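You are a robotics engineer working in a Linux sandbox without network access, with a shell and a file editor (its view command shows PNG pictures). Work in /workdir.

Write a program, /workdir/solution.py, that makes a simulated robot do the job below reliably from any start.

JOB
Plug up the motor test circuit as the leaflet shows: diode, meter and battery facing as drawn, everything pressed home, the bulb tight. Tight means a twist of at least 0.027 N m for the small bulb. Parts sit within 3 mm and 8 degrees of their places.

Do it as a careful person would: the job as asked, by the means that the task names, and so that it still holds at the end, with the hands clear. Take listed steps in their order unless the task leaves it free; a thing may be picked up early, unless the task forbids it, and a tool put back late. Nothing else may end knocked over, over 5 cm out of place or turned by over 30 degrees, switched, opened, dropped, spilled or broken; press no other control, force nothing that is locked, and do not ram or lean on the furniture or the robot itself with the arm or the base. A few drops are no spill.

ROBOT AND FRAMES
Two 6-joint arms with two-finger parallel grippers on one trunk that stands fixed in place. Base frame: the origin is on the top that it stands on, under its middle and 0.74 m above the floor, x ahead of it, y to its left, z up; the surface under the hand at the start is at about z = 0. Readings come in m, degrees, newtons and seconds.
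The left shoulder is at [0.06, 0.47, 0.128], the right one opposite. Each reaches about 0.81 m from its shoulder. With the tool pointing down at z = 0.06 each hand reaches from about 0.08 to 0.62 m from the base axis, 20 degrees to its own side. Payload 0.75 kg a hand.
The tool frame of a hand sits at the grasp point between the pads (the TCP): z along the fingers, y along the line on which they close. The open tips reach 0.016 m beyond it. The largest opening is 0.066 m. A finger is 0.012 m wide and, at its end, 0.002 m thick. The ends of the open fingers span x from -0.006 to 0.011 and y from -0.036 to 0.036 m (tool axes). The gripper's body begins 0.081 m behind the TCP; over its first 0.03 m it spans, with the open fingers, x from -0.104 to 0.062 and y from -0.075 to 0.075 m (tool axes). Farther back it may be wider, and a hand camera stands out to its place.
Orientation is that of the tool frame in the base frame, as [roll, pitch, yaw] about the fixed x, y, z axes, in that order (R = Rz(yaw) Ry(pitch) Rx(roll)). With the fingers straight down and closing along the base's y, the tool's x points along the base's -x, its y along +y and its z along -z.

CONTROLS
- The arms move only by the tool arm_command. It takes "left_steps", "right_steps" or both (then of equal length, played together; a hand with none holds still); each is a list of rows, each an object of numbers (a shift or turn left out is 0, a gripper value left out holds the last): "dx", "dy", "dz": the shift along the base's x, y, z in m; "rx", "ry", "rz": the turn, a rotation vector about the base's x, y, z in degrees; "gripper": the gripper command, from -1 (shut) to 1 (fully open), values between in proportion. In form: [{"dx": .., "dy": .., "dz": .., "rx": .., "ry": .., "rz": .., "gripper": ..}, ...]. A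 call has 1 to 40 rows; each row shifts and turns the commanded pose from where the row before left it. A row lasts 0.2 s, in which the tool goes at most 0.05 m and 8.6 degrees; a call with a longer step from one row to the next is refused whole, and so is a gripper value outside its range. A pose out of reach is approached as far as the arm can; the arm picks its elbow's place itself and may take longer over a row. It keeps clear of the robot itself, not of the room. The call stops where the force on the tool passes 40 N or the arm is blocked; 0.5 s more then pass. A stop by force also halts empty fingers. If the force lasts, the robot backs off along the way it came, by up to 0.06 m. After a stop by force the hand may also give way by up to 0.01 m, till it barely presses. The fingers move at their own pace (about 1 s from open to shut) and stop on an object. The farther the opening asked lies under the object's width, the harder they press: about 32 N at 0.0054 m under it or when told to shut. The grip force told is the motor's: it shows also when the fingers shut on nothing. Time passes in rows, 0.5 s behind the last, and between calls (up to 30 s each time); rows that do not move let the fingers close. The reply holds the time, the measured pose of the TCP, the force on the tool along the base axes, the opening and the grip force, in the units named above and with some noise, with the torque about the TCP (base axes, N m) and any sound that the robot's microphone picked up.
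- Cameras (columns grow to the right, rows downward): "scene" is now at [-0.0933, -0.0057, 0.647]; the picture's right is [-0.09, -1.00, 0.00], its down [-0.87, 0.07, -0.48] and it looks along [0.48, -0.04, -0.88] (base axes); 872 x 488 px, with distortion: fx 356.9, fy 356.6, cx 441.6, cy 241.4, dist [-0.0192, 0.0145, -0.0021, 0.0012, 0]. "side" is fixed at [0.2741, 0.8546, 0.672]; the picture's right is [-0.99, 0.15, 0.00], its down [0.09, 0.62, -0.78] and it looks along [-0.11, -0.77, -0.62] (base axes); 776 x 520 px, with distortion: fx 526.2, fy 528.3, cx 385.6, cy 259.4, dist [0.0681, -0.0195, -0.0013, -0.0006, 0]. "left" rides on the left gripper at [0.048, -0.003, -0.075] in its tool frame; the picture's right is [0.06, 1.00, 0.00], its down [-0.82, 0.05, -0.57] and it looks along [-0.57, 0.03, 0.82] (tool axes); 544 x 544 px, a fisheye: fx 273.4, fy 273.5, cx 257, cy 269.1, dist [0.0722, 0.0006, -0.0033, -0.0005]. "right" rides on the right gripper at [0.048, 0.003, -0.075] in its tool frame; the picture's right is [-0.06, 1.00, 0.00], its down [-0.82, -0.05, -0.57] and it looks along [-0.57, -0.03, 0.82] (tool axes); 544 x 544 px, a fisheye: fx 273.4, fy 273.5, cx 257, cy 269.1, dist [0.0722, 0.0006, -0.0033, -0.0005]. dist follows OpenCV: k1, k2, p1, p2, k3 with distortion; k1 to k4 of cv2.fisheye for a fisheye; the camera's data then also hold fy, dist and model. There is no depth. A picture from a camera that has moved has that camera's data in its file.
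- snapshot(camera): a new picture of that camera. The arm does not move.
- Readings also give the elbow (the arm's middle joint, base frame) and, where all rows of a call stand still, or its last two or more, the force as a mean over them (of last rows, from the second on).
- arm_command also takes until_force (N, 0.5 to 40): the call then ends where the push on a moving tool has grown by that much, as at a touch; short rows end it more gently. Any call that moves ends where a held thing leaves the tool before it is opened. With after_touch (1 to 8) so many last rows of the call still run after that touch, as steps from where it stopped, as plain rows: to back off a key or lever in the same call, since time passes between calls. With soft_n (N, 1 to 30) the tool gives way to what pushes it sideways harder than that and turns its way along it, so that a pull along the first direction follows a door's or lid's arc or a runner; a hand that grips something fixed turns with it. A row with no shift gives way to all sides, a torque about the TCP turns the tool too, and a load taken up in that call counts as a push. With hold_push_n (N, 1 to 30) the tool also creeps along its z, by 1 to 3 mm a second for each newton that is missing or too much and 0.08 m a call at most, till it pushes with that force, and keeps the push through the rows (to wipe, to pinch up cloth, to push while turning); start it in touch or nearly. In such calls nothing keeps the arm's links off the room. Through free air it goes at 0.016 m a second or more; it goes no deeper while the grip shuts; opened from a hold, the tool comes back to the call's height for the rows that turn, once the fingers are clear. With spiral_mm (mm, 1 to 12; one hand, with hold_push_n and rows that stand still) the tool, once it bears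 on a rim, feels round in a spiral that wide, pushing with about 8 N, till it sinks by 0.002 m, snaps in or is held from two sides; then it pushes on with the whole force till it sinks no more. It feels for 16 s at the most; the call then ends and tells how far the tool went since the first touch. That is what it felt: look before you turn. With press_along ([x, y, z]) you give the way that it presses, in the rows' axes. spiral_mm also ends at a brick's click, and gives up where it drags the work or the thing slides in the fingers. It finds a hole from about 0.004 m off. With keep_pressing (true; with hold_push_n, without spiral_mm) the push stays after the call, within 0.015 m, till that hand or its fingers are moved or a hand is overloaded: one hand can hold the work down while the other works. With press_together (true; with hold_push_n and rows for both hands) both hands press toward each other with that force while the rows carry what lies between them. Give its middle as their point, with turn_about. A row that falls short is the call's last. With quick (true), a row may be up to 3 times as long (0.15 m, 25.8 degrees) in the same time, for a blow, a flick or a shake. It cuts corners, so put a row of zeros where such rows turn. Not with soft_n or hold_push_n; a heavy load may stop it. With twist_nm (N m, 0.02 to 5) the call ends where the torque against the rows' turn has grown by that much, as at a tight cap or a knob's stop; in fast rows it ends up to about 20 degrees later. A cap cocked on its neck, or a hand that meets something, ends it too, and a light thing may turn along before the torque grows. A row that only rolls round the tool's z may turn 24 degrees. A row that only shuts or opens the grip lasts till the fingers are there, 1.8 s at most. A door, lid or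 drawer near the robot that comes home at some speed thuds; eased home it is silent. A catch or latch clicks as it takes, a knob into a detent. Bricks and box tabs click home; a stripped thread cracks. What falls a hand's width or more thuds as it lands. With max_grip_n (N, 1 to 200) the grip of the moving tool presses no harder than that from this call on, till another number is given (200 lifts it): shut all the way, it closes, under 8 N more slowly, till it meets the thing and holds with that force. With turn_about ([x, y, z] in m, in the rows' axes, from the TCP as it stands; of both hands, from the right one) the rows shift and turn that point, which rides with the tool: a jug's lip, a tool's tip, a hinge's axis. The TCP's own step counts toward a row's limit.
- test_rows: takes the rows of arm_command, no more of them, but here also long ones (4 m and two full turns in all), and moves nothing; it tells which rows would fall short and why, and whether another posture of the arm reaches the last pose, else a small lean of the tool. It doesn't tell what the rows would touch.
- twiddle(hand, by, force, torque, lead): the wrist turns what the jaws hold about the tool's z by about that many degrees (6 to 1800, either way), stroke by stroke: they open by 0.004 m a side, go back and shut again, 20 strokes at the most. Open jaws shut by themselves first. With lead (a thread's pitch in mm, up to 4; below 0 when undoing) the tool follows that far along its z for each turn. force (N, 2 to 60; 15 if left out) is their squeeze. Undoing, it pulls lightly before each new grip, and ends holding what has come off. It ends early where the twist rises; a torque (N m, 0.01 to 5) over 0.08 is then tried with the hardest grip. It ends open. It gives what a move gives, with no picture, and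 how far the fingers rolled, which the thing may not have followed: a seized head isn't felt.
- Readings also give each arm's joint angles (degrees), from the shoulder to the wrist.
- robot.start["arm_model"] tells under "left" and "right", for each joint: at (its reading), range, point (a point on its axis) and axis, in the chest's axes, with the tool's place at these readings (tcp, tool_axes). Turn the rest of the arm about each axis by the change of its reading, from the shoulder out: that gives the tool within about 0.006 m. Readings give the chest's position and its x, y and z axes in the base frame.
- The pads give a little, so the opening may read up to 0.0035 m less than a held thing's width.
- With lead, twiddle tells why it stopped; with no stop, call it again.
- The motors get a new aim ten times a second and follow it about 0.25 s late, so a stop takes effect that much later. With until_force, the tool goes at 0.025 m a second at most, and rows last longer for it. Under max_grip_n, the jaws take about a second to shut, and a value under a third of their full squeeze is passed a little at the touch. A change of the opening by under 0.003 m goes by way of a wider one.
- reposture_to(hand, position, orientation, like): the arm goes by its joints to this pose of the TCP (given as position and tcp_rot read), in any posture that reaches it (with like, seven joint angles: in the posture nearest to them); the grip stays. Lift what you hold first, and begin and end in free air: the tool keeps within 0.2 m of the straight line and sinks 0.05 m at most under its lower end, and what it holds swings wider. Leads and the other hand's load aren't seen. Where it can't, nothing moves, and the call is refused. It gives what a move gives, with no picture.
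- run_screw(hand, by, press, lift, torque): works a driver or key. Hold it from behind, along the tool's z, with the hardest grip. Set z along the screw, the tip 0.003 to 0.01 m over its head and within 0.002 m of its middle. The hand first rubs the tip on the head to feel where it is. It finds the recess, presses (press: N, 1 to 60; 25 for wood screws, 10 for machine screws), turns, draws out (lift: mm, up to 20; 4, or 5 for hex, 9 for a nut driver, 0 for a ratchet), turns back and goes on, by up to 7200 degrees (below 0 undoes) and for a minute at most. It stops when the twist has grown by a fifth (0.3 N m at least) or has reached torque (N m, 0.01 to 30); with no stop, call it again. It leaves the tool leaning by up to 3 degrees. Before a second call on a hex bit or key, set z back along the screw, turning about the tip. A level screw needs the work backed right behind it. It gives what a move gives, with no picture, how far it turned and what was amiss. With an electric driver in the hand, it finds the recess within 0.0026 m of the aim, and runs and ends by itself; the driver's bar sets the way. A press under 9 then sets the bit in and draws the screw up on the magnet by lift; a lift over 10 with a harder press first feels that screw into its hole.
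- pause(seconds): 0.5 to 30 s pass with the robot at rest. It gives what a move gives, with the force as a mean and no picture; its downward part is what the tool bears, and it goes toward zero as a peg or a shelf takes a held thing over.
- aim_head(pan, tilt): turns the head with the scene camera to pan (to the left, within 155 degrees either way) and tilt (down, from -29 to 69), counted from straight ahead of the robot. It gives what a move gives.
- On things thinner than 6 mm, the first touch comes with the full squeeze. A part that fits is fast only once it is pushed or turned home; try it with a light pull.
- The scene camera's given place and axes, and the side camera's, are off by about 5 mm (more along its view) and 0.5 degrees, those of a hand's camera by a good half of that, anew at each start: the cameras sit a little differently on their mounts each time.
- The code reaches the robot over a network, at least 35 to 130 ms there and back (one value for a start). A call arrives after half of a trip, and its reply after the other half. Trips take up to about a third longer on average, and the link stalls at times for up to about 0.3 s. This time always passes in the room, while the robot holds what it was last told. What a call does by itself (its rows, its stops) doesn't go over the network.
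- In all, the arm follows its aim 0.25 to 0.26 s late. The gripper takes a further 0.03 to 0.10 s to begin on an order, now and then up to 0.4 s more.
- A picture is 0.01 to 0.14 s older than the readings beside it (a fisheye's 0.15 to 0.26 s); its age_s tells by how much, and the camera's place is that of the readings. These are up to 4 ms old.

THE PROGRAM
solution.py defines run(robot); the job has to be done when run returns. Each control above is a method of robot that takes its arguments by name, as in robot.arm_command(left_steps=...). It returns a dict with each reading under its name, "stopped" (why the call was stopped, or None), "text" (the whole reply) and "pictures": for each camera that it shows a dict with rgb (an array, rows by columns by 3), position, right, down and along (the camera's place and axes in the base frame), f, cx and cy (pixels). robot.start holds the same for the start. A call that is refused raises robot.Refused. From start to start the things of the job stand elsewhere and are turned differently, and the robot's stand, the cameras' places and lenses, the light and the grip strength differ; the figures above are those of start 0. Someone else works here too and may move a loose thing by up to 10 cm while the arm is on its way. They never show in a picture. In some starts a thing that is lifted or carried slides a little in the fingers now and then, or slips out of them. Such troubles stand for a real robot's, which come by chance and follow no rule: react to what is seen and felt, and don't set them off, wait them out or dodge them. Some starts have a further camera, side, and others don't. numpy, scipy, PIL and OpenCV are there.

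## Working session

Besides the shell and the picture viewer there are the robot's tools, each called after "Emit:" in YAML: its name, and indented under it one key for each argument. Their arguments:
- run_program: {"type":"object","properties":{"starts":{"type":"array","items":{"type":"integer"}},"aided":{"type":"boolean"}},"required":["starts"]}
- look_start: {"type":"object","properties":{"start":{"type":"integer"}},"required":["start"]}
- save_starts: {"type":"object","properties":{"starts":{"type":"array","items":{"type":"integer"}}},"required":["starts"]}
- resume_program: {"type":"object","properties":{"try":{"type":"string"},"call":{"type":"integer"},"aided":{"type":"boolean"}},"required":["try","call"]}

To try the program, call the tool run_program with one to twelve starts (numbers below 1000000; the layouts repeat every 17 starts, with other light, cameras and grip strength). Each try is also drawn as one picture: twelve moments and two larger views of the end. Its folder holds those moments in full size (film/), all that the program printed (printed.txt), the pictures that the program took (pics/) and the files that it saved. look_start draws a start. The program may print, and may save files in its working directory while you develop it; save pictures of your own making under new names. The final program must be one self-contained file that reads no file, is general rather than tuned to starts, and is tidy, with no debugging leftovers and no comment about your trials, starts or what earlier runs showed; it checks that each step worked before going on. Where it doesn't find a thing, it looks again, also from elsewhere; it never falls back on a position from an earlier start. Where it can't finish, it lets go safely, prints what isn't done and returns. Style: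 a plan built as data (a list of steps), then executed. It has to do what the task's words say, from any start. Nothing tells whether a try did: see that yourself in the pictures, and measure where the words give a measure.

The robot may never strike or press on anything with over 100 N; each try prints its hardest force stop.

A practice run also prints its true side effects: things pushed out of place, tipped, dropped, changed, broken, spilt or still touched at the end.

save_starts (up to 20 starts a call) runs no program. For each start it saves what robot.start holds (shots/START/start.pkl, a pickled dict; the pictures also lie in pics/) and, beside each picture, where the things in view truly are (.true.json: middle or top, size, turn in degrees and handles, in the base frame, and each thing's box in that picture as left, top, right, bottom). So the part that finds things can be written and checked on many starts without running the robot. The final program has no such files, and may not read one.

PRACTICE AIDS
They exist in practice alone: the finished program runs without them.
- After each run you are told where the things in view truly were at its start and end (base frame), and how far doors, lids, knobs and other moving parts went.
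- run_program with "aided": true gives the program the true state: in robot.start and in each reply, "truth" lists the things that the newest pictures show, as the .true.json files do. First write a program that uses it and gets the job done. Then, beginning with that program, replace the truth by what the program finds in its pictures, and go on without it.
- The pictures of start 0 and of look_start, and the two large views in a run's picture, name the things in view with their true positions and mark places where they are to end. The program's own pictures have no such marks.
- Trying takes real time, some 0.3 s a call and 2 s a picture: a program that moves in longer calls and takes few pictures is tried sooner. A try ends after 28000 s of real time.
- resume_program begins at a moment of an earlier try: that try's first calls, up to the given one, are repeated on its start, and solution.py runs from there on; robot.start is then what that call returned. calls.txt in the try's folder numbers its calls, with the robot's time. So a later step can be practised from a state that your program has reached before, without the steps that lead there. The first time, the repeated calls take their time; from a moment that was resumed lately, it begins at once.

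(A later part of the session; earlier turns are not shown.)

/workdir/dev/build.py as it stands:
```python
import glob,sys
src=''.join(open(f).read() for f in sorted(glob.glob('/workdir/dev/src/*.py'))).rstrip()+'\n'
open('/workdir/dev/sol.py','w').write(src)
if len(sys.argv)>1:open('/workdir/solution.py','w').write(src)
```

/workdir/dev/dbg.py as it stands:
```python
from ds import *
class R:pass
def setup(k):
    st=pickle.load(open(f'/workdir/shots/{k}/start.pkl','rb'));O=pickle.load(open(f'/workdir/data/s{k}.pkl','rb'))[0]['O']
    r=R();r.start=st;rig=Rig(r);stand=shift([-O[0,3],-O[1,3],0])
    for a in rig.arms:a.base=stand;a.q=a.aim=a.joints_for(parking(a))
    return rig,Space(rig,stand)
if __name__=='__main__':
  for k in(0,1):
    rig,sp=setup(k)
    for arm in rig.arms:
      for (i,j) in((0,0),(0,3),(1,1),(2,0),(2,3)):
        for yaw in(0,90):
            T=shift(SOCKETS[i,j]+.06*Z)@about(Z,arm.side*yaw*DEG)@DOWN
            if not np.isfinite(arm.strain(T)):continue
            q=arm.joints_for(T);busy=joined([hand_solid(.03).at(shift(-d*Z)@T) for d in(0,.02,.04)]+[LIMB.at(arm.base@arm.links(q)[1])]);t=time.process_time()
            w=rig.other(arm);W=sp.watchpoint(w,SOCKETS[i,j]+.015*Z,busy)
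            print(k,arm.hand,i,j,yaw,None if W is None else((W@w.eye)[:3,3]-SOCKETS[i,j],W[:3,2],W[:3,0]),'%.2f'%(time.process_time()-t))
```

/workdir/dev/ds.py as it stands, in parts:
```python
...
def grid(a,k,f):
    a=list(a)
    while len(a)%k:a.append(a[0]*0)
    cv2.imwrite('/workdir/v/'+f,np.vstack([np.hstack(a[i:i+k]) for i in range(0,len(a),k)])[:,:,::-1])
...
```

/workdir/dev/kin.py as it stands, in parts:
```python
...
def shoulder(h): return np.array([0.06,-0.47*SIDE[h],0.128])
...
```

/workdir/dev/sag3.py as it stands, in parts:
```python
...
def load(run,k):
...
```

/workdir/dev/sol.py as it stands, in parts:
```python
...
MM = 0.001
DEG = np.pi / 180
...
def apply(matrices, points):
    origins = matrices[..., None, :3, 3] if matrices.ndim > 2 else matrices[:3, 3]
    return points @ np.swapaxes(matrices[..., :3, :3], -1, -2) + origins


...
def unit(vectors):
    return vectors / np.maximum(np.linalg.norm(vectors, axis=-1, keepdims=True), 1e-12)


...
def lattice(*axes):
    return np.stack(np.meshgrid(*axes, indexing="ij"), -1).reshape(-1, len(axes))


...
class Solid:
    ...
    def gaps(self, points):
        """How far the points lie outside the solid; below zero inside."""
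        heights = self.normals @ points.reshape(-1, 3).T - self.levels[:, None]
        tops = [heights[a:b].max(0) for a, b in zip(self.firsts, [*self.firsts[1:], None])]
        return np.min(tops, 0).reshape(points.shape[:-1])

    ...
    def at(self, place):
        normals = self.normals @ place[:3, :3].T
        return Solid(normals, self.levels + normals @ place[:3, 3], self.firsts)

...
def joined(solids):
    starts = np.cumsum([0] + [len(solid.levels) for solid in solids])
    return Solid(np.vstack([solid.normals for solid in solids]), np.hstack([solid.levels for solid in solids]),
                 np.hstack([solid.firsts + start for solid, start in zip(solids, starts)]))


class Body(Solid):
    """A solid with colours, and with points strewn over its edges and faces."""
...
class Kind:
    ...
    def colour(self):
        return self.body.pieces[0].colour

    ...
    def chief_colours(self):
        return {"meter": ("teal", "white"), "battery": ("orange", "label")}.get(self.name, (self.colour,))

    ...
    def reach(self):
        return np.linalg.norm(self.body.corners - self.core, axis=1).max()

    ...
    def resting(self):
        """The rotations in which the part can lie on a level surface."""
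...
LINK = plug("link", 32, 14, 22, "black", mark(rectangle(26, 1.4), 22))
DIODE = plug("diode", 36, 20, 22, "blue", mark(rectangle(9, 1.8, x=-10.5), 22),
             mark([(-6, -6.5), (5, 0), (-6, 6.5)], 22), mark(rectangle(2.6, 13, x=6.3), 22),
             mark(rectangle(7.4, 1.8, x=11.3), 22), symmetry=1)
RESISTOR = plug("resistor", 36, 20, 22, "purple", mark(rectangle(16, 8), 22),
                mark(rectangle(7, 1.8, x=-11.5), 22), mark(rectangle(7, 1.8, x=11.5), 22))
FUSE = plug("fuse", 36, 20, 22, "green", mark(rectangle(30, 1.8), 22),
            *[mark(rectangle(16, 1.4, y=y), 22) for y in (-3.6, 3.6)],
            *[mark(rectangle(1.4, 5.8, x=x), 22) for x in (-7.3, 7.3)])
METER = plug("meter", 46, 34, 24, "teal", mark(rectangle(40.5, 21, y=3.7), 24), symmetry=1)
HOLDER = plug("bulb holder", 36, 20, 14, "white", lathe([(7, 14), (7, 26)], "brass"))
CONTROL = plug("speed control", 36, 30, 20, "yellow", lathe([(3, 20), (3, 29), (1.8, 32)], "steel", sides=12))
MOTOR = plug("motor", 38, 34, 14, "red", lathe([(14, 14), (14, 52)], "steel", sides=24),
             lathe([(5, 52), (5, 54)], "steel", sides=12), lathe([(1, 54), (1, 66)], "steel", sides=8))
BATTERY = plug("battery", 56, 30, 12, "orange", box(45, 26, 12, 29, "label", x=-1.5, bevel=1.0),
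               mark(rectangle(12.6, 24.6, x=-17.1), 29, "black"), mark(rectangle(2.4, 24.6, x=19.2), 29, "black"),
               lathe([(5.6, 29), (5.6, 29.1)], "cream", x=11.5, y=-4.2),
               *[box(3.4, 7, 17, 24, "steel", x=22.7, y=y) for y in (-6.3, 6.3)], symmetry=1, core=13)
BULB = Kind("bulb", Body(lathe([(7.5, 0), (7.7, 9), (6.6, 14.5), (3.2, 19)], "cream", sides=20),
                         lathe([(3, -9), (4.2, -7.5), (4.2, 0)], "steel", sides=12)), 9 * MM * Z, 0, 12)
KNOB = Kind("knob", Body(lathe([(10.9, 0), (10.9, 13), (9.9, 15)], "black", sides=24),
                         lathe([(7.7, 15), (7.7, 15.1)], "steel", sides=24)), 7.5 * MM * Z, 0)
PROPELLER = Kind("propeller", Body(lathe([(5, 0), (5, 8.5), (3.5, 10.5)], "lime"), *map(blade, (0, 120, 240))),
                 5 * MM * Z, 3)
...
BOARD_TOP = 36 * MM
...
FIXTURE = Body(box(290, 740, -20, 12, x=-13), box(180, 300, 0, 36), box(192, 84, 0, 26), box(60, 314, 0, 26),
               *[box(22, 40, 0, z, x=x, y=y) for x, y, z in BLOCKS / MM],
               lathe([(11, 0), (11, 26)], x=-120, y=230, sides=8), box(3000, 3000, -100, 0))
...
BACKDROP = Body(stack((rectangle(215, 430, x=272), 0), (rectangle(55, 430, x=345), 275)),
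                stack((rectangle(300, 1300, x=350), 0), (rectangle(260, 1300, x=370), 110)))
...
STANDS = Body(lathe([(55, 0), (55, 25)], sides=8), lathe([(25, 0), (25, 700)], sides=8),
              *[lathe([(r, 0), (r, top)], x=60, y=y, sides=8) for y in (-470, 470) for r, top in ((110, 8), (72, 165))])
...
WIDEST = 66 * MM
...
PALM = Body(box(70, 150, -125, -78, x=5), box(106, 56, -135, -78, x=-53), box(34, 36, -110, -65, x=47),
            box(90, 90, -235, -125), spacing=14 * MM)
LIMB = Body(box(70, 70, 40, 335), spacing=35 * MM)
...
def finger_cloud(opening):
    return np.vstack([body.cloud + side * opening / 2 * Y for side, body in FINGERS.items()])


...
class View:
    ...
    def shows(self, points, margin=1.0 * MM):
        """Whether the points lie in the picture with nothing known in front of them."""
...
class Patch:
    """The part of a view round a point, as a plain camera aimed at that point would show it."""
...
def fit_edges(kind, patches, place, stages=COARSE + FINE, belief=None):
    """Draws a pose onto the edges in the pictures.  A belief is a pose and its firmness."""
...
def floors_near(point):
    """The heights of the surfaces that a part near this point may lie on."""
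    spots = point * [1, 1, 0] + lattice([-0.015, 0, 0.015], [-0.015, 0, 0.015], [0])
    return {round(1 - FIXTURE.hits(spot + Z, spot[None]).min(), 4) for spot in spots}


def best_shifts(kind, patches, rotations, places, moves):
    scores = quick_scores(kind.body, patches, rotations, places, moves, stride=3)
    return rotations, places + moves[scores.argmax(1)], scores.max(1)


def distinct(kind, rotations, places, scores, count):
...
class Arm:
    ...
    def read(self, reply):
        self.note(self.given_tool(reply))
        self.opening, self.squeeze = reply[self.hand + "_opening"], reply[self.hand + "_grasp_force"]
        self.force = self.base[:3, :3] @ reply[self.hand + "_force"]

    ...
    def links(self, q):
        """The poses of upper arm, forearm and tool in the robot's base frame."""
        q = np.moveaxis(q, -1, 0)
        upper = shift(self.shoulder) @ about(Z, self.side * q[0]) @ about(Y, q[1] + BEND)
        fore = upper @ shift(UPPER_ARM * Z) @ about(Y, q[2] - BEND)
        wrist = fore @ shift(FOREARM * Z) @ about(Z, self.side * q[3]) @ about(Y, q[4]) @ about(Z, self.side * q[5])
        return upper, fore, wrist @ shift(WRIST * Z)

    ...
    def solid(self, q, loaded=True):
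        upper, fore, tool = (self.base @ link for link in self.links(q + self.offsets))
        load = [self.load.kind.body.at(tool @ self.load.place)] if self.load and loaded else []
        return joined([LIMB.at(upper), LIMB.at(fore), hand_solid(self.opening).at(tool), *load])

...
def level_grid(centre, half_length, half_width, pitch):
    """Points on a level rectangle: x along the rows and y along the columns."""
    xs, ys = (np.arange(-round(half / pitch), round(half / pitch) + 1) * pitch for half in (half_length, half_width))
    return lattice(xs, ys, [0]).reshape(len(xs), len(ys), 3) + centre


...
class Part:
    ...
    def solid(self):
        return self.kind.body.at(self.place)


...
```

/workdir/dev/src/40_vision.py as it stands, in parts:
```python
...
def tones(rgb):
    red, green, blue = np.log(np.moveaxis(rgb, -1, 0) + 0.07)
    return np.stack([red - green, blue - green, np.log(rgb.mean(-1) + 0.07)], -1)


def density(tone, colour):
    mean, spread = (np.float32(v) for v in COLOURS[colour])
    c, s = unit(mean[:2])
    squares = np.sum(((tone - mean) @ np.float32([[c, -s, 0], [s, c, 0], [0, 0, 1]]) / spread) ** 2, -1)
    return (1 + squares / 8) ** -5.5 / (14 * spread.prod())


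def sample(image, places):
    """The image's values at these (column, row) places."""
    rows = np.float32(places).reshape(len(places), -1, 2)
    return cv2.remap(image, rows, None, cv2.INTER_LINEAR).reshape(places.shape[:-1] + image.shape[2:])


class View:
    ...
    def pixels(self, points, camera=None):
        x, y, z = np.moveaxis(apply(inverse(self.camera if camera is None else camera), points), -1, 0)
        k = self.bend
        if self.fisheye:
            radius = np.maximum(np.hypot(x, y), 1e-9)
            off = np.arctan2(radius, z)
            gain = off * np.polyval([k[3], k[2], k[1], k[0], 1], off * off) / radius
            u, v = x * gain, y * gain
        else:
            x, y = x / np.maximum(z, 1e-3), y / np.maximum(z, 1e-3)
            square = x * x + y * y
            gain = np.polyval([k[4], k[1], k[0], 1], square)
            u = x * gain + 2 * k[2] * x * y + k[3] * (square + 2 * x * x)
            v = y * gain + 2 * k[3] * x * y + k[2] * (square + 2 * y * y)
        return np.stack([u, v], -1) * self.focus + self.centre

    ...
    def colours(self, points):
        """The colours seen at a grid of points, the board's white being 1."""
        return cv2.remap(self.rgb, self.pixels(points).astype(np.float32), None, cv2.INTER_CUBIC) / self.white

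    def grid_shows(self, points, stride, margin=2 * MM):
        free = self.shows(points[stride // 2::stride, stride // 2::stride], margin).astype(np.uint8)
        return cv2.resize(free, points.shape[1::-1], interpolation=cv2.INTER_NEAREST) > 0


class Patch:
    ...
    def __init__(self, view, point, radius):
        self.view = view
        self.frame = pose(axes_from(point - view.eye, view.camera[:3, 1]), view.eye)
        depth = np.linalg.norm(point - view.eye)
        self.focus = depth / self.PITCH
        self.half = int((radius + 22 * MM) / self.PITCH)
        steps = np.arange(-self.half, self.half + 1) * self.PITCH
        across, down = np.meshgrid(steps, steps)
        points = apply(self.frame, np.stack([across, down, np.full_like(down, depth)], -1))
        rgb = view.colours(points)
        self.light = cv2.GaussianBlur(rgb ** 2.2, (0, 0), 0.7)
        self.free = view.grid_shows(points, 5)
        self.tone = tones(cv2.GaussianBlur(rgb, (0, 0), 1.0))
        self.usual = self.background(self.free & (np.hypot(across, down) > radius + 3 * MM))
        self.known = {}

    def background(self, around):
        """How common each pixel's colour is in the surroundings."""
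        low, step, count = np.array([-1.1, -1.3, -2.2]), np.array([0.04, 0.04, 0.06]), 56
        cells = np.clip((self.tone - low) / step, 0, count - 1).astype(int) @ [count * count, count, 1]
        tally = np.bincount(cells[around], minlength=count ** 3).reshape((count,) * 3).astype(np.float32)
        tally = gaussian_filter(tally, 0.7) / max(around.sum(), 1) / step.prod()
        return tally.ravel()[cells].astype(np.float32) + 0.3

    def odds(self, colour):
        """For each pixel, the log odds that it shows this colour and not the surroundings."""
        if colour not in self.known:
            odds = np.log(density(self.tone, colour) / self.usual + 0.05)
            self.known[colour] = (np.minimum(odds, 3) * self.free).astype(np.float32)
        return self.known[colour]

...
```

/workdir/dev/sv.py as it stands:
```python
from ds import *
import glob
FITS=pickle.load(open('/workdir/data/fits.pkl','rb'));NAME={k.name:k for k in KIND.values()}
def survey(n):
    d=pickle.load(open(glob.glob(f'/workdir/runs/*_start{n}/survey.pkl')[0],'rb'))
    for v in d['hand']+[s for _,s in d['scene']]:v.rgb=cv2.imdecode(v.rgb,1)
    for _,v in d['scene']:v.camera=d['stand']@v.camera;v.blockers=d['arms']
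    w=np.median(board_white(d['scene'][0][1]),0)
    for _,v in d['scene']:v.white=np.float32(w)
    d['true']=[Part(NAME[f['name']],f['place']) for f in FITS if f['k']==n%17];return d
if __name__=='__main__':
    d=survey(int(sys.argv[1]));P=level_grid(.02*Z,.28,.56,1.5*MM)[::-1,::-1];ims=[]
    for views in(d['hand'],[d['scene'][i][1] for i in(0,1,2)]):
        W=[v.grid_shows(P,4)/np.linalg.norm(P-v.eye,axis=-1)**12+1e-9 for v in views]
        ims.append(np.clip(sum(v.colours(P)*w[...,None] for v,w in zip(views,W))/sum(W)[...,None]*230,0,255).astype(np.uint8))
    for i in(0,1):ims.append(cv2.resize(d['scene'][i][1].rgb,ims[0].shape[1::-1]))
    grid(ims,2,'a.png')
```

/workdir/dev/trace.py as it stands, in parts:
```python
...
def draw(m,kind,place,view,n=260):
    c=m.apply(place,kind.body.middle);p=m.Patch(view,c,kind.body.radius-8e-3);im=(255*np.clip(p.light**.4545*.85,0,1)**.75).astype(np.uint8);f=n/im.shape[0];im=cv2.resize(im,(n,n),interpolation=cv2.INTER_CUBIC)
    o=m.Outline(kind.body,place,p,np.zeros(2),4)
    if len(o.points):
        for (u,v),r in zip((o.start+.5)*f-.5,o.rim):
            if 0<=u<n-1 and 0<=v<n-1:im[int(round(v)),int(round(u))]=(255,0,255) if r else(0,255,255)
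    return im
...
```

View /workdir/v/a.png

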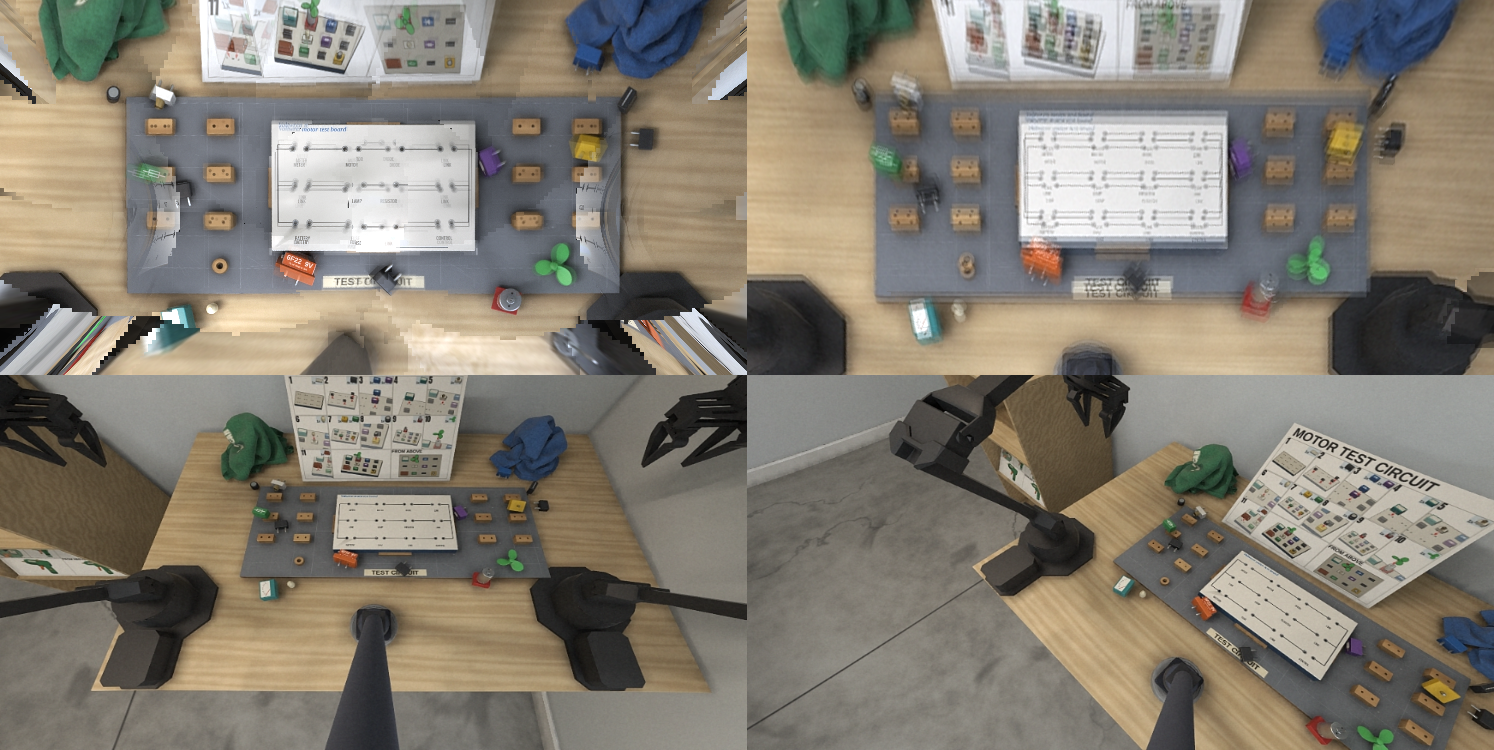

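```bash
cd /workdir/dev; python3 - <<'E'
p='src/40_vision.py';s=open(p).read()
s=s.replace('''        if self.fisheye:
            free &= np.linalg.norm(pixels - self.centre, axis=-1) < 0.98 * self.focus[0]
''','''        free &= unit(points - self.eye) @ self.camera[:3, 2] > np.cos((53 if self.fisheye else 60) * DEG)
''')
s=s.replace('''        self.usual = self.background(self.free & (np.hypot(across, down) > radius + 3 * MM))
        self.known = {}

    def background(self, around):
        """How common each pixel's colour is in the surroundings."""
        low, step, count = np.array([-1.1, -1.3, -2.2]), np.array([0.04, 0.04, 0.06]), 56
        cells = np.clip((self.tone - low) / step, 0, count - 1).astype(int) @ [count * count, count, 1]
        tally = np.bincount(cells[around], minlength=count ** 3).reshape((count,) * 3).astype(np.float32)
        tally = gaussian_filter(tally, 0.7) / max(around.sum(), 1) / step.prod()
        return tally.ravel()[cells].astype(np.float32) + 0.3
''','''        self.usual = commonness(self.tone, self.free & (np.hypot(across, down) > radius + 3 * MM))
        self.known = {}
''')
s=s.replace('''            odds = np.log(density(self.tone, colour) / self.usual + 0.05)
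            self.known[colour] = (np.minimum(odds, 3) * self.free).astype(np.float32)
''','''            self.known[colour] = colour_odds(self.tone, self.usual, colour) * self.free
''')
s=s.replace('''def sample(image, places):''','''def commonness(tone, around):
    """How common each pixel's colour is among the pixels around."""
    low, step, count = np.array([-1.1, -1.3, -2.2]), np.array([0.04, 0.04, 0.06]), 56
    cells = np.clip((tone - low) / step, 0, count - 1).astype(int) @ [count * count, count, 1]
    tally = np.bincount(cells[around], minlength=count ** 3).reshape((count,) * 3).astype(np.float32)
    return np.float32(gaussian_filter(tally, 0.7).ravel()[cells] / max(around.sum(), 1) / step.prod() + 0.3)


def colour_odds(tone, usual, colour):
    return np.float32(np.minimum(np.log(density(tone, colour) / usual + 0.05), 3))


def sample(image, places):''')
open(p,'w').write(s)
E
cat > src/58_survey.py <<'E'
# ---------------------------------------------------------------- finding parts

class Survey:
    """Pictures of the table laid flat on it, to pick out the spots that have a part's colour."""
    PITCH = 2 * MM

    def __init__(self, views, furniture):
        self.points = level_grid(-0.02 * X, 0.3, 0.58, self.PITCH)
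        coarse = self.points[::2, ::2]
        floors = np.max([top * (FIXTURE.gaps(coarse + (top - MM) * Z) < 0) for top in (12 * MM, BOARD_TOP)], 0)
        self.points[..., 2] = cv2.blur(cv2.resize(floors, self.points.shape[1::-1]), (5, 5)) + 12 * MM
        self.open = cv2.resize(np.uint8(furniture.gaps(coarse + 5 * MM * Z) > 0), self.points.shape[1::-1]) > 0
        self.layers = []
        for view in views:
            seen = view.grid_shows(self.points, 4) & self.open
            sight = view.eye - self.points[seen]
            sharpness = view.focus[0] * sight[:, 2] ** 2 / np.linalg.norm(sight, axis=1) ** 3
            tone = tones(view.colours(self.points)[seen])
            self.layers.append((seen, np.float32(sharpness / 1000) ** 2, tone, commonness(tone, sharpness > 300)))

    def spots(self, kind):
        """Points that look like the part from afar, each with a score, the likeliest first."""
        total, weights = np.zeros((2, *self.open.shape), np.float32)
        for seen, weight, tone, usual in self.layers:
            total[seen] += weight * np.maximum(colour_odds(tone, usual, kind.colour), -1)
            weights[seen] += weight
        odds = total / (weights + 0.01)
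        inner, outer = (cv2.GaussianBlur(odds, (0, 0), k * kind.girth / self.PITCH) for k in (0.22, 0.7))
        scores = inner - 0.7 * np.maximum(outer, 0)
        peaks = (scores >= cv2.dilate(scores, np.ones((9, 9)))) & (scores > -0.5) & (weights > 0.05)
        order = np.argsort(-scores[peaks])
        return self.points[peaks][order], scores[peaks][order]
E
python3 build.py; cat > evsv.py <<'E'
from sv import *
from multiprocessing import Pool
ORDER=[METER,CONTROL,RESISTOR,BATTERY,MOTOR,PROPELLER,FUSE,DIODE,HOLDER,BULB,LINK,KNOB]
def one(n):
    d=survey(n);F=joined([STANDS.at(d['stand']),Body(BACKDROP.pieces[0])]);out=[]
    for tag,views in(('scene',[d['scene'][0][1]]),('both',d['hand']+[d['scene'][0][1]])):
        t=time.process_time();S=Survey(views,F);s='%d %-5s '%(n,tag);known=[]
        for kind in ORDER:
            P,sc=S.spots(kind);T=[p for p in d['true'] if p.kind is kind];others=[p for p in d['true'] if p.kind is not kind and(p in known or p.kind.colour==kind.colour)]
            keep=np.all([p.solid.gaps(P)>8*MM for p in others]+[np.ones(len(P),bool)],0);P,sc=P[keep],sc[keep];known+=T
            D=np.array([np.linalg.norm((P-p.core)[:,:2],axis=1) for p in T]).reshape(len(T),len(P));false=D.min(0,initial=9)>.025
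            s+=kind.name[:3]+':'+','.join('%d/%d'%(false[:np.argmax(x<.025)].sum(),x[np.argmax(x<.025)]*1000) if (x<.025).any() else 'NO' for x in D)+' '
        out.append(s+'%.1f'%(time.process_time()-t))
    return out
if __name__=='__main__':
    for o in Pool(2).imap(one,eval(sys.argv[1])):print('\n'.join(o))
E
python3 evsv.py "range(17,26)"
cat > evreach.py <<'E'
from dbg import *
import glob
R=[r for f in glob.glob('/workdir/runs/012_*/reach.pkl') for r in pickle.load(open(f,'rb'))]
rig,sp=setup(0);A={a.hand:a for a in rig.arms};rows=[]
for hand,T,q,text in R:
    if 'every row' not in text and not('row 5:' in text and 'body' in text and 'row 4' not in text and 'row 3' not in text):continue
    a=A[hand];P=apply(T,PALM.cloud);Fi=apply(T,finger_cloud(WIDEST));up=a.links(q)[0]
    g=lambda P,c,top:np.hypot(np.linalg.norm(P[:,:2]-c,axis=1),np.maximum(P[:,2]-top,0)).min()*1000
    near=np.linalg.norm(T[:2,3])<.21
    rows.append((near,'every row' in text,g(P,[0,0],1) if near else g(P,a.shoulder[:2],.165),g(Fi,[0,0],1) if near else g(Fi,a.shoulder[:2],.165),LIMB.at(up).gaps(P).min()*1000,np.degrees(q[2]),np.degrees(q[4])))
rows=np.array(rows)
for near in(0,1):
    r=rows[rows[:,0]==near];print('pole' if near else 'base',len(r))
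    for c,n in((2,'palm'),(3,'fing'),(4,'upper'),(5,'q3')):print('  ',n,'ok',np.percentile(r[r[:,1]==1,c],[0,1,5,20,50,99]).round(),'bad',np.percentile(r[r[:,1]==0,c],[1,50,80,95,99,100]).round())
r=rows[rows[:,0]==0]
for lo in range(90,170,10):
    k=(r[:,2]>=lo)&(r[:,2]<lo+10);print(lo,k.sum(),(r[k,1]==0).sum())
E
python3 evreach.py
```

```text
17 scene met:0/7 spe:NO res:0/9 bat:0/8 mot:0/24 pro:0/21 fus:0/5 dio:NO bul:NO bul:2/5 lin:1/7,7/5,1/9,24/14 kno:57/6 0.2
17 both  met:0/11 spe:0/4 res:0/3 bat:0/16 mot:0/11 pro:0/19 fus:0/6 dio:0/5 bul:0/9 bul:0/3 lin:1/7,6/3,31/14,9/6 kno:65/9 1.0
18 scene met:0/10 spe:NO res:0/12 bat:NO mot:0/1 pro:0/19 fus:0/11 dio:NO bul:1/18 bul:2/0 lin:4/7,0/3,0/5,4/4 kno:46/13 0.2
18 both  met:0/19 spe:0/18 res:0/9 bat:0/15 mot:0/2 pro:0/19 fus:0/14 dio:0/5 bul:0/12 bul:0/1 lin:4/12,17/7,19/11,20/6 kno:12/12 1.0
19 scene met:NO spe:0/5 res:0/11 bat:0/22 mot:0/9 pro:0/23 fus:NO dio:NO bul:4/7 bul:NO lin:0/10,0/0,0/9,NO kno:21/15 0.2
19 both  met:0/12 spe:0/6 res:0/12 bat:0/16 mot:0/15 pro:0/16 fus:0/7 dio:0/12 bul:7/5 bul:0/6 lin:8/11,33/9,43/12,9/7 kno:35/8 1.0
20 scene met:0/14 spe:NO res:0/4 bat:1/16 mot:1/18 pro:0/23 fus:0/9 dio:NO bul:8/14 bul:2/3 lin:0/5,NO,16/2,NO kno:37/10 0.2
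20 both  met:0/14 spe:0/19 res:0/8 bat:0/11 mot:0/9 pro:0/14 fus:0/9 dio:5/10 bul:9/11 bul:0/1 lin:20/12,0/2,20/9,1/8 kno:14/5 1.0
21 scene met:0/7 spe:NO res:0/17 bat:0/6 mot:0/6 pro:0/24 fus:0/10 dio:NO bul:NO bul:0/5 lin:5/13,2/13,NO,NO kno:NO 0.2
21 both  met:0/10 spe:0/7 res:0/9 bat:0/13 mot:0/15 pro:0/17 fus:0/9 dio:0/8 bul:5/15 bul:0/1 lin:4/10,42/15,9/2,6/1 kno:18/10 1.0
22 scene met:0/10 spe:0/6 res:NO bat:0/10 mot:0/17 pro:0/20 fus:0/7 dio:NO bul:NO bul:3/2 lin:1/3,4/4,NO kno:NO 0.2
22 both  met:0/17 spe:0/14 res:0/6 bat:0/7 mot:0/11 pro:0/16 fus:0/7 dio:0/9 bul:0/9 bul:0/0 lin:28/12,4/6,0/10 kno:14/10 1.0
23 scene met:0/8 spe:0/11 res:0/13 bat:NO mot:NO pro:2/15 fus:NO dio:NO bul:NO bul:0/22 lin:1/2,NO,6/11,4/13 kno:32/7 0.2
23 both  met:0/11 spe:0/11 res:0/9 bat:0/11 mot:0/4 pro:0/19 fus:0/14 dio:0/4 bul:0/10 bul:0/3 lin:7/7,11/16,20/7,16/4 kno:32/8 1.0
24 scene met:0/22 spe:0/14 res:0/11 bat:0/20 mot:NO pro:0/13 fus:0/1 dio:0/12 bul:NO bul:2/16 lin:1/2,27/11,16/3,22/19 kno:49/17 0.2
24 both  met:0/18 spe:0/5 res:0/8 bat:0/14 mot:0/7 pro:0/15 fus:0/11 dio:14/15 bul:5/13 bul:0/6 lin:15/13,11/18,28/2,10/8 kno:35/13 1.0
25 scene met:0/9 spe:NO res:0/13 bat:0/7 mot:0/21 pro:0/24 fus:0/8 dio:NO bul:NO bul:2/2 lin:39/13,2/10,10/10,6/18 kno:36/7 0.2
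25 both  met:0/18 spe:0/1 res:0/8 bat:0/20 mot:0/10 pro:0/17 fus:0/11 dio:0/8 bul:0/10 bul:0/1 lin:22/12,17/9,19/24,18/21 kno:48/7 1.0
base 726
   palm ok [ 15.  39.  63.  97. 127. 221.] bad [  6.  66.  84. 102. 121. 133.]
   fing ok [ 58.  76.  98. 123. 156. 232.] bad [ 34.  84. 100. 113. 123. 153.]
   upper ok [  5.  19.  34.  59.  88. 159.] bad [-8. 36. 48. 62. 76. 89.]
   q3 ok [114. 116. 124. 133. 142. 158.] bad [138. 153. 157. 159. 160. 160.]
pole 224
   palm ok [  1.   3.   8.  33.  61. 148.] bad [ 1.  4. 14. 27. 29. 29.]
   fing ok [ 15.  28.  43.  61.  92. 170.] bad [  5.  35.  57.  89. 101. 107.]
   upper ok [100. 107. 137. 147. 175. 204.] bad [129. 187. 198. 206. 209. 210.]
   q3 ok [ 28.  33.  43.  68. 100. 140.] bad [ 40.  83.  96. 108. 109. 109.]
90 50 13
100 58 7
110 50 3
120 62 2
130 42 1
140 43 0
150 45 0
160 40 0
```

```bash
cd /workdir/dev; cat > x.py <<'E'
from sv import *
ims=[]
for n,kind in((21,LINK),(25,LINK),(20,HOLDER),(24,DIODE)):
    d=survey(n);F=joined([STANDS.at(d['stand']),Body(BACKDROP.pieces[0])]);views=d['hand']+[d['scene'][0][1]];S=Survey(views,F);P=S.points
    rgb=np.zeros(P.shape);W=np.zeros(P.shape[:2])+1e-6
    for v,(seen,w,t,u) in zip(views,S.layers):rgb[seen]+=v.colours(P)[seen]*w[:,None];W[seen]+=w
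    im=cv2.resize(np.clip(rgb/W[...,None]*250,0,255).astype(np.uint8)[::-1,::-1],None,fx=1.33,fy=1.33);Q,sc=S.spots(kind)
    px=lambda p:(int((.58-p[1])/.002*1.33),int((.28-p[0])/.002*1.33))
    for i,p in enumerate(Q[:30]):cv2.putText(im,str(i),px(p),0,.4,(255,0,0));cv2.circle(im,px(p),2,(255,0,0),-1)
    for p in d['true']:
        if p.kind is kind:cv2.circle(im,px(p.core),16,(255,255,0),1)
    ims.append(im)
grid(ims,2,'a.png')
E
python3 x.py
```

```text
(no output)
```

View /workdir/v/a.png

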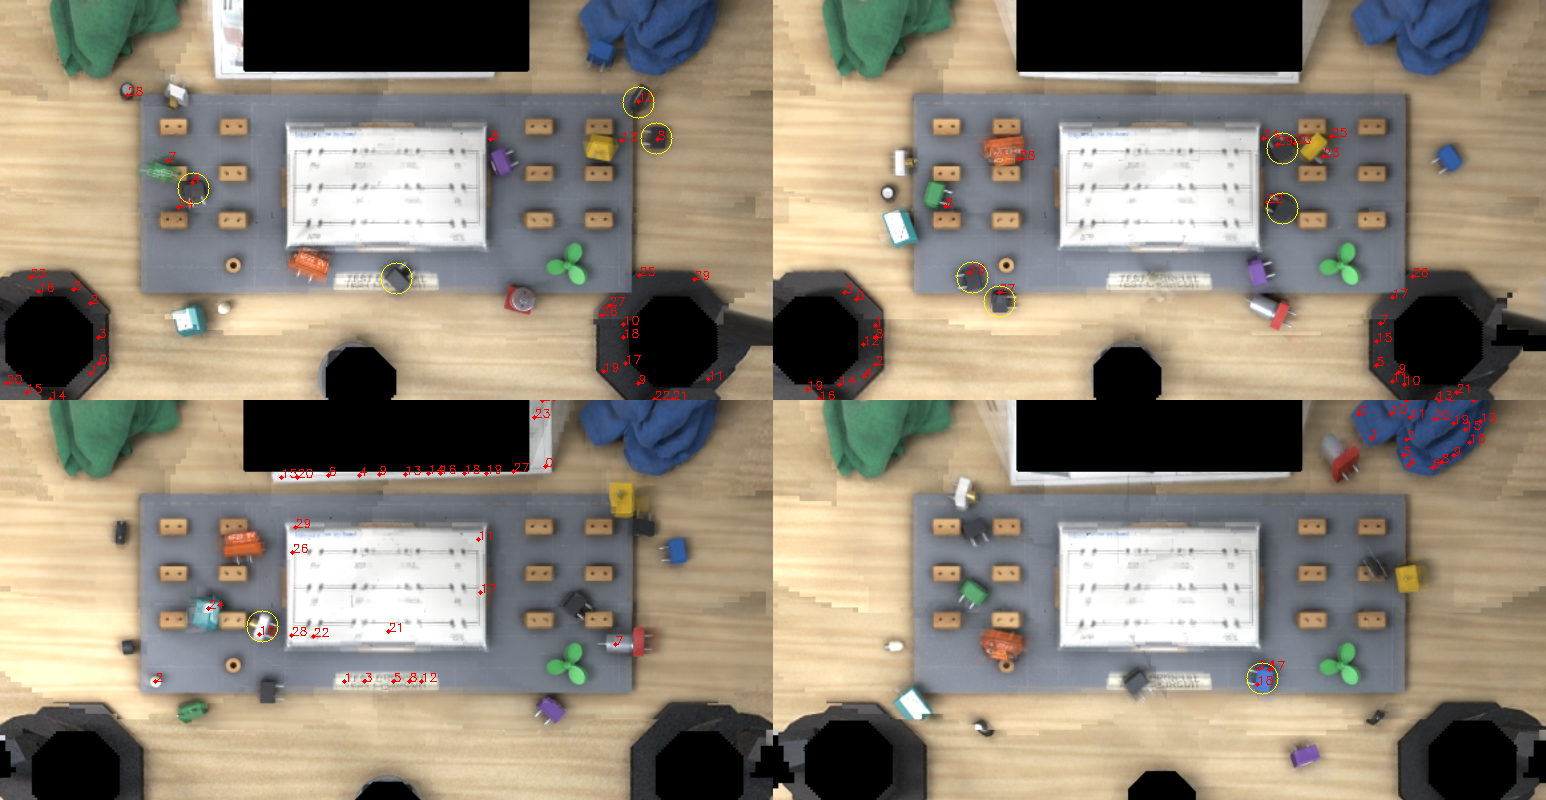

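```bash
cd /workdir/dev; cat > src/58_survey.py <<'E'
# ---------------------------------------------------------------- finding parts

class Survey:
    """Pictures of the table laid flat on it and blended, to pick out the spots that have a part's colour."""
    PITCH = 2 * MM

    def __init__(self, views):
        self.points = level_grid(-0.02 * X, 0.3, 0.58, self.PITCH)
        shape = self.points.shape[:2]
        floors = np.max([top * (FIXTURE.gaps(self.points[::2, ::2] + (top - MM) * Z) < 0) for top in (12 * MM, BOARD_TOP)], 0)
        self.points[..., 2] = cv2.blur(cv2.resize(floors, shape[::-1]), (5, 5)) + 14 * MM
        total, weights = np.zeros(self.points.shape), np.zeros(shape)
        for view in views:
            sight = view.eye - self.points
            sharpness = view.focus[0] * sight[..., 2] ** 2 / np.linalg.norm(sight, axis=-1) ** 3
            weight = view.grid_shows(self.points, 4) * sharpness ** 3
            total += weight[..., None] * view.colours(self.points)
            weights += weight
        self.seen = weights > 0
        self.tone = tones(total / (weights[..., None] + 1))
        self.usual = commonness(self.tone, self.seen)

    def spots(self, kind):
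        """Points that look like the part from afar, each with a score, the likeliest first."""
        odds = np.maximum.reduce([colour_odds(self.tone, self.usual, colour) for colour in kind.chief_colours[:1]])
        odds = cv2.GaussianBlur(np.float32(np.maximum(odds + 1, 0) * self.seen), (0, 0), 1)
        filled = cv2.morphologyEx(odds, cv2.MORPH_CLOSE, np.ones((5, 5)))
        span = round((2 * kind.body.radius + 25 * MM) / self.PITCH)
        large = np.maximum(*[cv2.morphologyEx(filled, cv2.MORPH_OPEN, np.ones(bar)) for bar in ((1, span), (span, 1))])
        scores = cv2.GaussianBlur(np.maximum(odds - large, 0), (0, 0), 0.3 * kind.girth / self.PITCH)
        peaks = (scores >= cv2.dilate(scores, np.ones((11, 11)))) & (scores > 0.05)
        order = np.argsort(-scores[peaks])
        return self.points[peaks][order], scores[peaks][order]
E
python3 - <<'E'
p='evsv.py';s=open(p).read()
s=s.replace("S=Survey(views,F)","S=Survey(views)").replace("keep=np.all([","keep=np.all([F.gaps(P*[1,1,0]+4*MM*Z)>3*MM,P[:,0]<.24]+[")
open(p,'w').write(s)
E
python3 build.py; python3 evsv.py "range(17,26)"
```

```text
17 scene met:0/7 spe:0/5 res:0/1 bat:0/12 mot:0/11 pro:0/13 fus:0/3 dio:0/4 bul:0/9 bul:0/3 lin:0/1,0/1,0/2,2/8 kno:12/6 0.2
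17 both  met:0/6 spe:0/3 res:0/1 bat:0/5 mot:0/3 pro:0/0 fus:0/2 dio:0/1 bul:0/5 bul:0/1 lin:0/0,0/3,1/9,0/3 kno:21/8 0.7
18 scene met:0/8 spe:0/4 res:0/5 bat:0/20 mot:0/1 pro:0/10 fus:0/1 dio:0/4 bul:1/16 bul:0/10 lin:0/3,0/6,0/2,0/4 kno:9/13 0.2
18 both  met:0/14 spe:0/3 res:0/0 bat:0/2 mot:0/1 pro:0/1 fus:0/0 dio:0/5 bul:0/2 bul:0/1 lin:0/1,0/2,0/5,3/0 kno:3/11 0.6
19 scene met:0/4 spe:0/4 res:0/3 bat:0/12 mot:0/3 pro:0/9 fus:0/12 dio:0/11 bul:4/5 bul:0/17 lin:0/6,0/4,0/1,0/3 kno:2/15 0.2
19 both  met:0/8 spe:0/4 res:0/4 bat:0/6 mot:0/9 pro:0/1 fus:0/5 dio:0/6 bul:17/7 bul:0/6 lin:1/7,1/3,2/2,2/1 kno:7/19 0.6
20 scene met:0/15 spe:NO res:0/2 bat:0/14 mot:NO pro:0/15 fus:0/3 dio:0/3 bul:1/12 bul:0/7 lin:1/2,1/6,1/2,1/5 kno:0/11 0.2
20 both  met:0/12 spe:0/8 res:0/0 bat:0/2 mot:0/7 pro:0/2 fus:0/3 dio:0/0 bul:0/7 bul:0/1 lin:1/2,1/1,0/7,NO kno:7/5 0.7
21 scene met:0/6 spe:0/11 res:0/8 bat:0/2 mot:0/6 pro:0/15 fus:0/13 dio:0/8 bul:NO bul:0/3 lin:0/4,0/2,3/4,1/4 kno:23/17 0.2
21 both  met:0/6 spe:0/1 res:0/2 bat:0/4 mot:0/14 pro:0/1 fus:0/4 dio:0/13 bul:1/6 bul:1/2 lin:0/6,4/17,0/4,3/2 kno:15/10 0.8
22 scene met:0/11 spe:0/3 res:0/5 bat:0/3 mot:0/9 pro:0/15 fus:0/1 dio:0/3 bul:2/15 bul:1/3 lin:0/1,1/3,1/2 kno:7/11 0.2
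22 both  met:0/16 spe:0/7 res:0/7 bat:0/2 mot:0/7 pro:0/2 fus:0/1 dio:0/9 bul:2/5 bul:0/0 lin:3/19,1/2,0/4 kno:8/10 0.7
23 scene met:0/6 spe:0/4 res:0/5 bat:0/19 mot:0/8 pro:0/14 fus:0/2 dio:0/15 bul:1/6 bul:0/1 lin:0/2,0/9,1/8,1/13 kno:4/6 0.2
23 both  met:0/9 spe:0/4 res:0/1 bat:0/6 mot:0/4 pro:0/1 fus:0/1 dio:0/6 bul:1/5 bul:0/1 lin:0/5,0/1,0/4,0/5 kno:10/8 0.7
24 scene met:0/22 spe:0/9 res:0/9 bat:0/10 mot:0/7 pro:0/9 fus:0/8 dio:0/5 bul:3/10 bul:0/19 lin:0/3,0/11,1/5,NO kno:10/17 0.2
24 both  met:0/17 spe:0/2 res:0/9 bat:0/4 mot:0/6 pro:0/1 fus:0/2 dio:0/6 bul:3/13 bul:1/6 lin:1/16,0/1,5/2,3/8 kno:9/11 0.7
25 scene met:0/9 spe:0/12 res:0/2 bat:0/16 mot:0/15 pro:0/13 fus:0/3 dio:0/1 bul:0/10 bul:0/2 lin:10/13,0/7,0/18,0/18 kno:4/7 0.2
25 both  met:0/15 spe:0/2 res:0/5 bat:0/7 mot:0/4 pro:0/0 fus:0/1 dio:0/1 bul:0/4 bul:0/4 lin:3/12,0/4,0/17,0/3 kno:12/6 0.7
```

```bash
cd /workdir/dev; cat > evsv2.py <<'E'
from sv import *
from multiprocessing import Pool
ORDER=[METER,CONTROL,RESISTOR,BATTERY,MOTOR,PROPELLER,FUSE,DIODE,HOLDER,BULB,LINK,KNOB]
def best_views(views,p):
    c=[np.linalg.norm(v.eye-p)/v.focus[0]/max(unit(v.eye-p)[2],.1)**.5+(0 if v.shows(p+lattice([-.015,.015],[-.015,.015],[0])).all() else 1) for v in views]
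    return [views[i] for i in np.argsort(c)[:2] if c[i]<1]
def rough(kind,views,point,spread=12*MM):
    body,core=kind.body,kind.core;patches=[Patch(v,point,kind.reach) for v in views];steps=np.arange(-spread,spread+MM,3*MM);lowest=np.min(body.corners@kind.resting[:,2].T,0);level=[]
    for floor in floors_near(point):
        places=np.c_[point[:2]-(kind.resting@core)[:,:2],floor-lowest];level.append(best_shifts(kind,patches,kind.resting,places,lattice(steps,steps,[0])))
    R,P,s=map(np.concatenate,zip(*level));fits=[fit_edges(kind,patches,st,COARSE[1:]+FINE[:1]) for st in distinct(kind,R,P,s,2)]
    return s.max(),max(fits,key=lambda f:f.score)
def one(n):
    d=survey(n);F=joined([STANDS.at(d['stand']),Body(BACKDROP.pieces[0])]);out=[];views=d['hand']+[d['scene'][0][1]]
    for v in views:v.slack=2*MM
    views[-1].slack=8*MM
    S=Survey(views);known=[]
    for kind in ORDER:
        P,sc=S.spots(kind);T=[p for p in d['true'] if p.kind is kind];others=[p for p in known if p.kind is not kind]
        keep=np.all([F.gaps(P*[1,1,0]+4*MM*Z)>3*MM,P[:,0]<.24]+[p.solid.gaps(P)>8*MM for p in others],0);P,sc=P[keep][:24],sc[keep][:24];known+=T
        if kind not in(HOLDER,BULB,LINK,KNOB):continue
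        t=time.process_time();r=[]
        for p,s in zip(P,sc):
            V=best_views(views,p)
            if not V:continue
            q,f=rough(kind,V,p);near=min(d['true'],key=lambda x:np.linalg.norm((x.core-p)[:2]));tag=near.kind.name[:3].upper() if np.linalg.norm((near.core-p)[:2])<.022 else ''
            r.append((f.score,q,s,tag,len(V),f.share))
        r.sort(reverse=True);out.append('%d %-4s %.0fs '%(n,kind.name[-4:],time.process_time()-t)+' '.join('%s%.0f/%.0f/%.1f'%(x[3],max(x[0],-99),x[1],x[2]) for x in r[:7]))
    return out
if __name__=='__main__':
    for o in Pool(2).imap(one,eval(sys.argv[1])):print('\n'.join(o))
E
python3 evsv2.py "range(17,26)"
```

```text
17 lder 8s BUL290/228/2.4 -42/-39/0.6 -43/6/0.4 -64/-23/0.4 BUL-72/9/0.5 -93/-57/2.2 -95/-74/2.2
17 bulb 3s BUL54/59/2.9 3/28/0.5 -6/18/0.4 KNO-13/-5/0.2 -15/-5/0.7 -43/-32/0.3 -59/-40/2.3
17 link 9s LIN331/296/2.1 LIN253/245/2.6 LIN245/240/2.7 LIN139/177/2.4 -26/20/1.1 -62/-18/1.5 -66/-0/1.8
17 knob 3s KNO138/141/0.8 -23/-4/0.8 -24/18/2.3 -27/6/1.3 -30/-10/1.7 -52/-35/1.2 -57/-31/1.0
18 lder 9s BUL230/190/2.6 -22/-20/0.6 -61/-15/0.5 KNO-74/-35/1.2 -84/-67/0.3 -99/-69/0.3 -99/-66/0.5
18 bulb 3s BUL99/78/3.2 17/38/0.2 5/30/0.4 4/21/0.4 LIN-44/-26/0.3 -45/-35/0.4 LIN-59/-36/0.4
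18 link 9s LIN264/261/2.0 LIN156/169/1.9 LIN149/158/1.5 LIN127/221/2.5 KNO-6/9/1.4 -59/-35/1.3 -65/-32/1.3
18 knob 3s KNO121/108/1.5 12/28/0.8 -15/-1/1.8 -39/-18/1.5 -42/-8/1.0 -45/-14/1.7 FUS-46/-11/1.2
19 lder 8s BUL244/224/0.4 -11/-48/0.6 -20/9/0.5 BUL-73/-10/1.0 LIN-77/-17/0.4 -79/-29/0.3 KNO-95/-11/1.3
19 bulb 3s BUL110/99/3.0 30/26/0.7 6/31/0.7 KNO-26/20/0.3 -37/-28/0.3 LIN-56/-31/0.4 -69/-31/0.4
19 link 9s LIN127/142/1.8 LIN77/107/2.3 LIN65/95/2.0 LIN57/65/1.5 KNO21/119/1.7 -33/-17/0.9 -36/-5/0.8
19 knob 3s KNO37/35/1.1 -1/11/0.8 -8/-10/0.8 -8/14/2.5 -16/-1/0.7 -23/-6/2.0 -40/-22/0.9
20 lder 9s BUL188/142/1.8 -51/-43/0.3 -91/-93/0.4 BUL-95/-43/1.3 -99/-103/0.5 -99/-81/0.3 -99/-58/1.8
20 bulb 3s BUL92/83/2.7 60/42/0.3 41/41/0.3 27/24/0.7 5/25/0.4 3/39/0.3 LIN-50/-30/0.5
20 link 9s LIN204/191/2.1 LIN187/142/2.1 LIN160/180/2.6 KNO-38/-25/1.3 -59/-13/0.9 -66/22/2.3 -75/-40/1.4
20 knob 3s KNO100/86/1.4 -33/-15/2.0 -38/-27/0.8 -38/-25/1.6 -49/4/0.9 -54/-28/1.0 -54/-32/1.8
21 lder 8s BUL158/167/1.9 -13/7/2.8 -30/-34/0.6 -45/-24/0.5 -74/-53/1.0 -80/-48/0.5 -99/-81/0.9
21 bulb 3s BUL79/52/2.4 61/64/2.7 47/52/0.3 8/23/0.5 -63/-58/0.2 -65/-59/0.5 -66/-44/0.9
21 link 9s LIN242/161/1.6 LIN201/195/1.8 LIN175/192/2.2 LIN119/130/2.0 LIN119/158/2.0 FUS-25/11/1.8 -46/-23/1.5
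21 knob 3s KNO107/127/1.0 FUS-2/14/1.8 -28/-11/1.9 -29/-15/1.5 -29/-17/2.0 -47/-20/1.7 -55/-30/0.7
22 lder 8s BUL257/227/1.9 -29/-47/0.4 BUL-49/-20/2.4 -60/-10/0.8 -64/29/0.4 -72/-23/1.7 -73/-27/0.3
22 bulb 3s BUL113/91/2.8 67/60/2.7 16/21/0.5 12/53/0.4 -19/-13/0.3 -45/-19/0.2 LIN-46/-39/0.5
22 link 9s LIN217/201/2.4 209/183/2.7 LIN202/137/2.8 LIN43/123/1.6 -44/16/1.9 -78/-38/1.4 -83/-17/0.9
22 knob 3s KNO109/122/1.4 2/16/2.7 -8/14/1.7 -35/-32/1.6 -37/-27/0.8 -71/-31/1.4 -72/-23/1.9
23 lder 9s BUL293/237/2.0 -33/-11/0.4 BUL-54/-14/0.4 -81/-27/1.9 -86/-31/2.6 -92/-33/0.3 -99/-90/0.6
23 bulb 3s 30/23/0.5 BUL18/32/2.5 -51/-20/0.7 -54/-25/0.3 -62/-38/0.4 -66/-20/0.2 -66/-39/0.3
23 link 9s LIN225/193/2.2 LIN215/260/2.7 LIN149/200/2.0 LIN110/118/2.3 -48/5/1.3 -74/-10/0.7 -76/-18/0.7
23 knob 3s KNO120/115/1.1 KNO28/99/0.9 -24/13/1.5 -27/-5/1.6 -30/-31/0.9 -44/-7/1.1 -52/-27/0.9
24 lder 8s BUL18/81/1.7 -35/-47/0.5 -37/5/0.3 -74/-49/0.5 -81/-58/2.7 -93/-45/1.8 -99/-68/0.4
24 bulb 3s 58/57/3.2 35/61/0.2 16/45/0.3 2/27/0.6 -0/9/0.3 BUL-20/5/3.1 KNO-25/1/0.3
24 link 9s LIN214/192/1.6 LIN161/167/2.7 LIN129/165/1.4 LIN120/175/1.9 -19/80/2.4 -95/-76/1.6 -99/-61/1.5
24 knob 3s KNO4/38/1.2 -40/-19/1.8 -50/-15/1.4 -75/-43/1.5 -76/-56/1.8 -84/-60/1.4 -89/-60/1.0
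25 lder 9s BUL290/164/1.8 -42/-59/0.5 -62/-33/0.4 -68/-22/1.2 -78/-28/0.5 -99/-64/0.5 -99/-88/0.4
25 bulb 3s BUL78/57/1.5 23/23/0.4 13/29/0.4 LIN-28/-15/0.3 -73/-65/0.6 -73/-64/0.5 -73/-56/0.6
25 link 9s LIN206/190/2.2 LIN107/117/2.5 LIN88/73/1.9 LIN20/4/1.3 LIN-42/1/2.0 -65/-5/0.8 -66/-34/1.5
25 knob 3s KNO117/179/0.9 -40/-24/1.7 -50/-27/1.7 -62/-46/0.8 -67/15/0.6 -68/-29/1.8 -68/-31/1.4
```

```bash
cd /workdir/dev; cat > x.py <<'E'
from sv import *
ims=[]
for k,names in((0,('propeller',)),(3,('propeller',)),(7,('knob','bulb holder')),(1,('knob','bulb'))):
    L,parts=load(k)
    for p in parts:
        if p['kind'].name in names:
            f=[f for f in FITS if f['k']==k and f['name']==p['kind'].name][0]
            for v in p['views'][:3 if names[0]=='propeller' else 2]:ims.append(draw(p['kind'],f['place'],v,310,size=p['kind'].body.radius-16*MM))
grid(ims,5,'a.png')
E
python3 x.py
```

```text
(no output)
```

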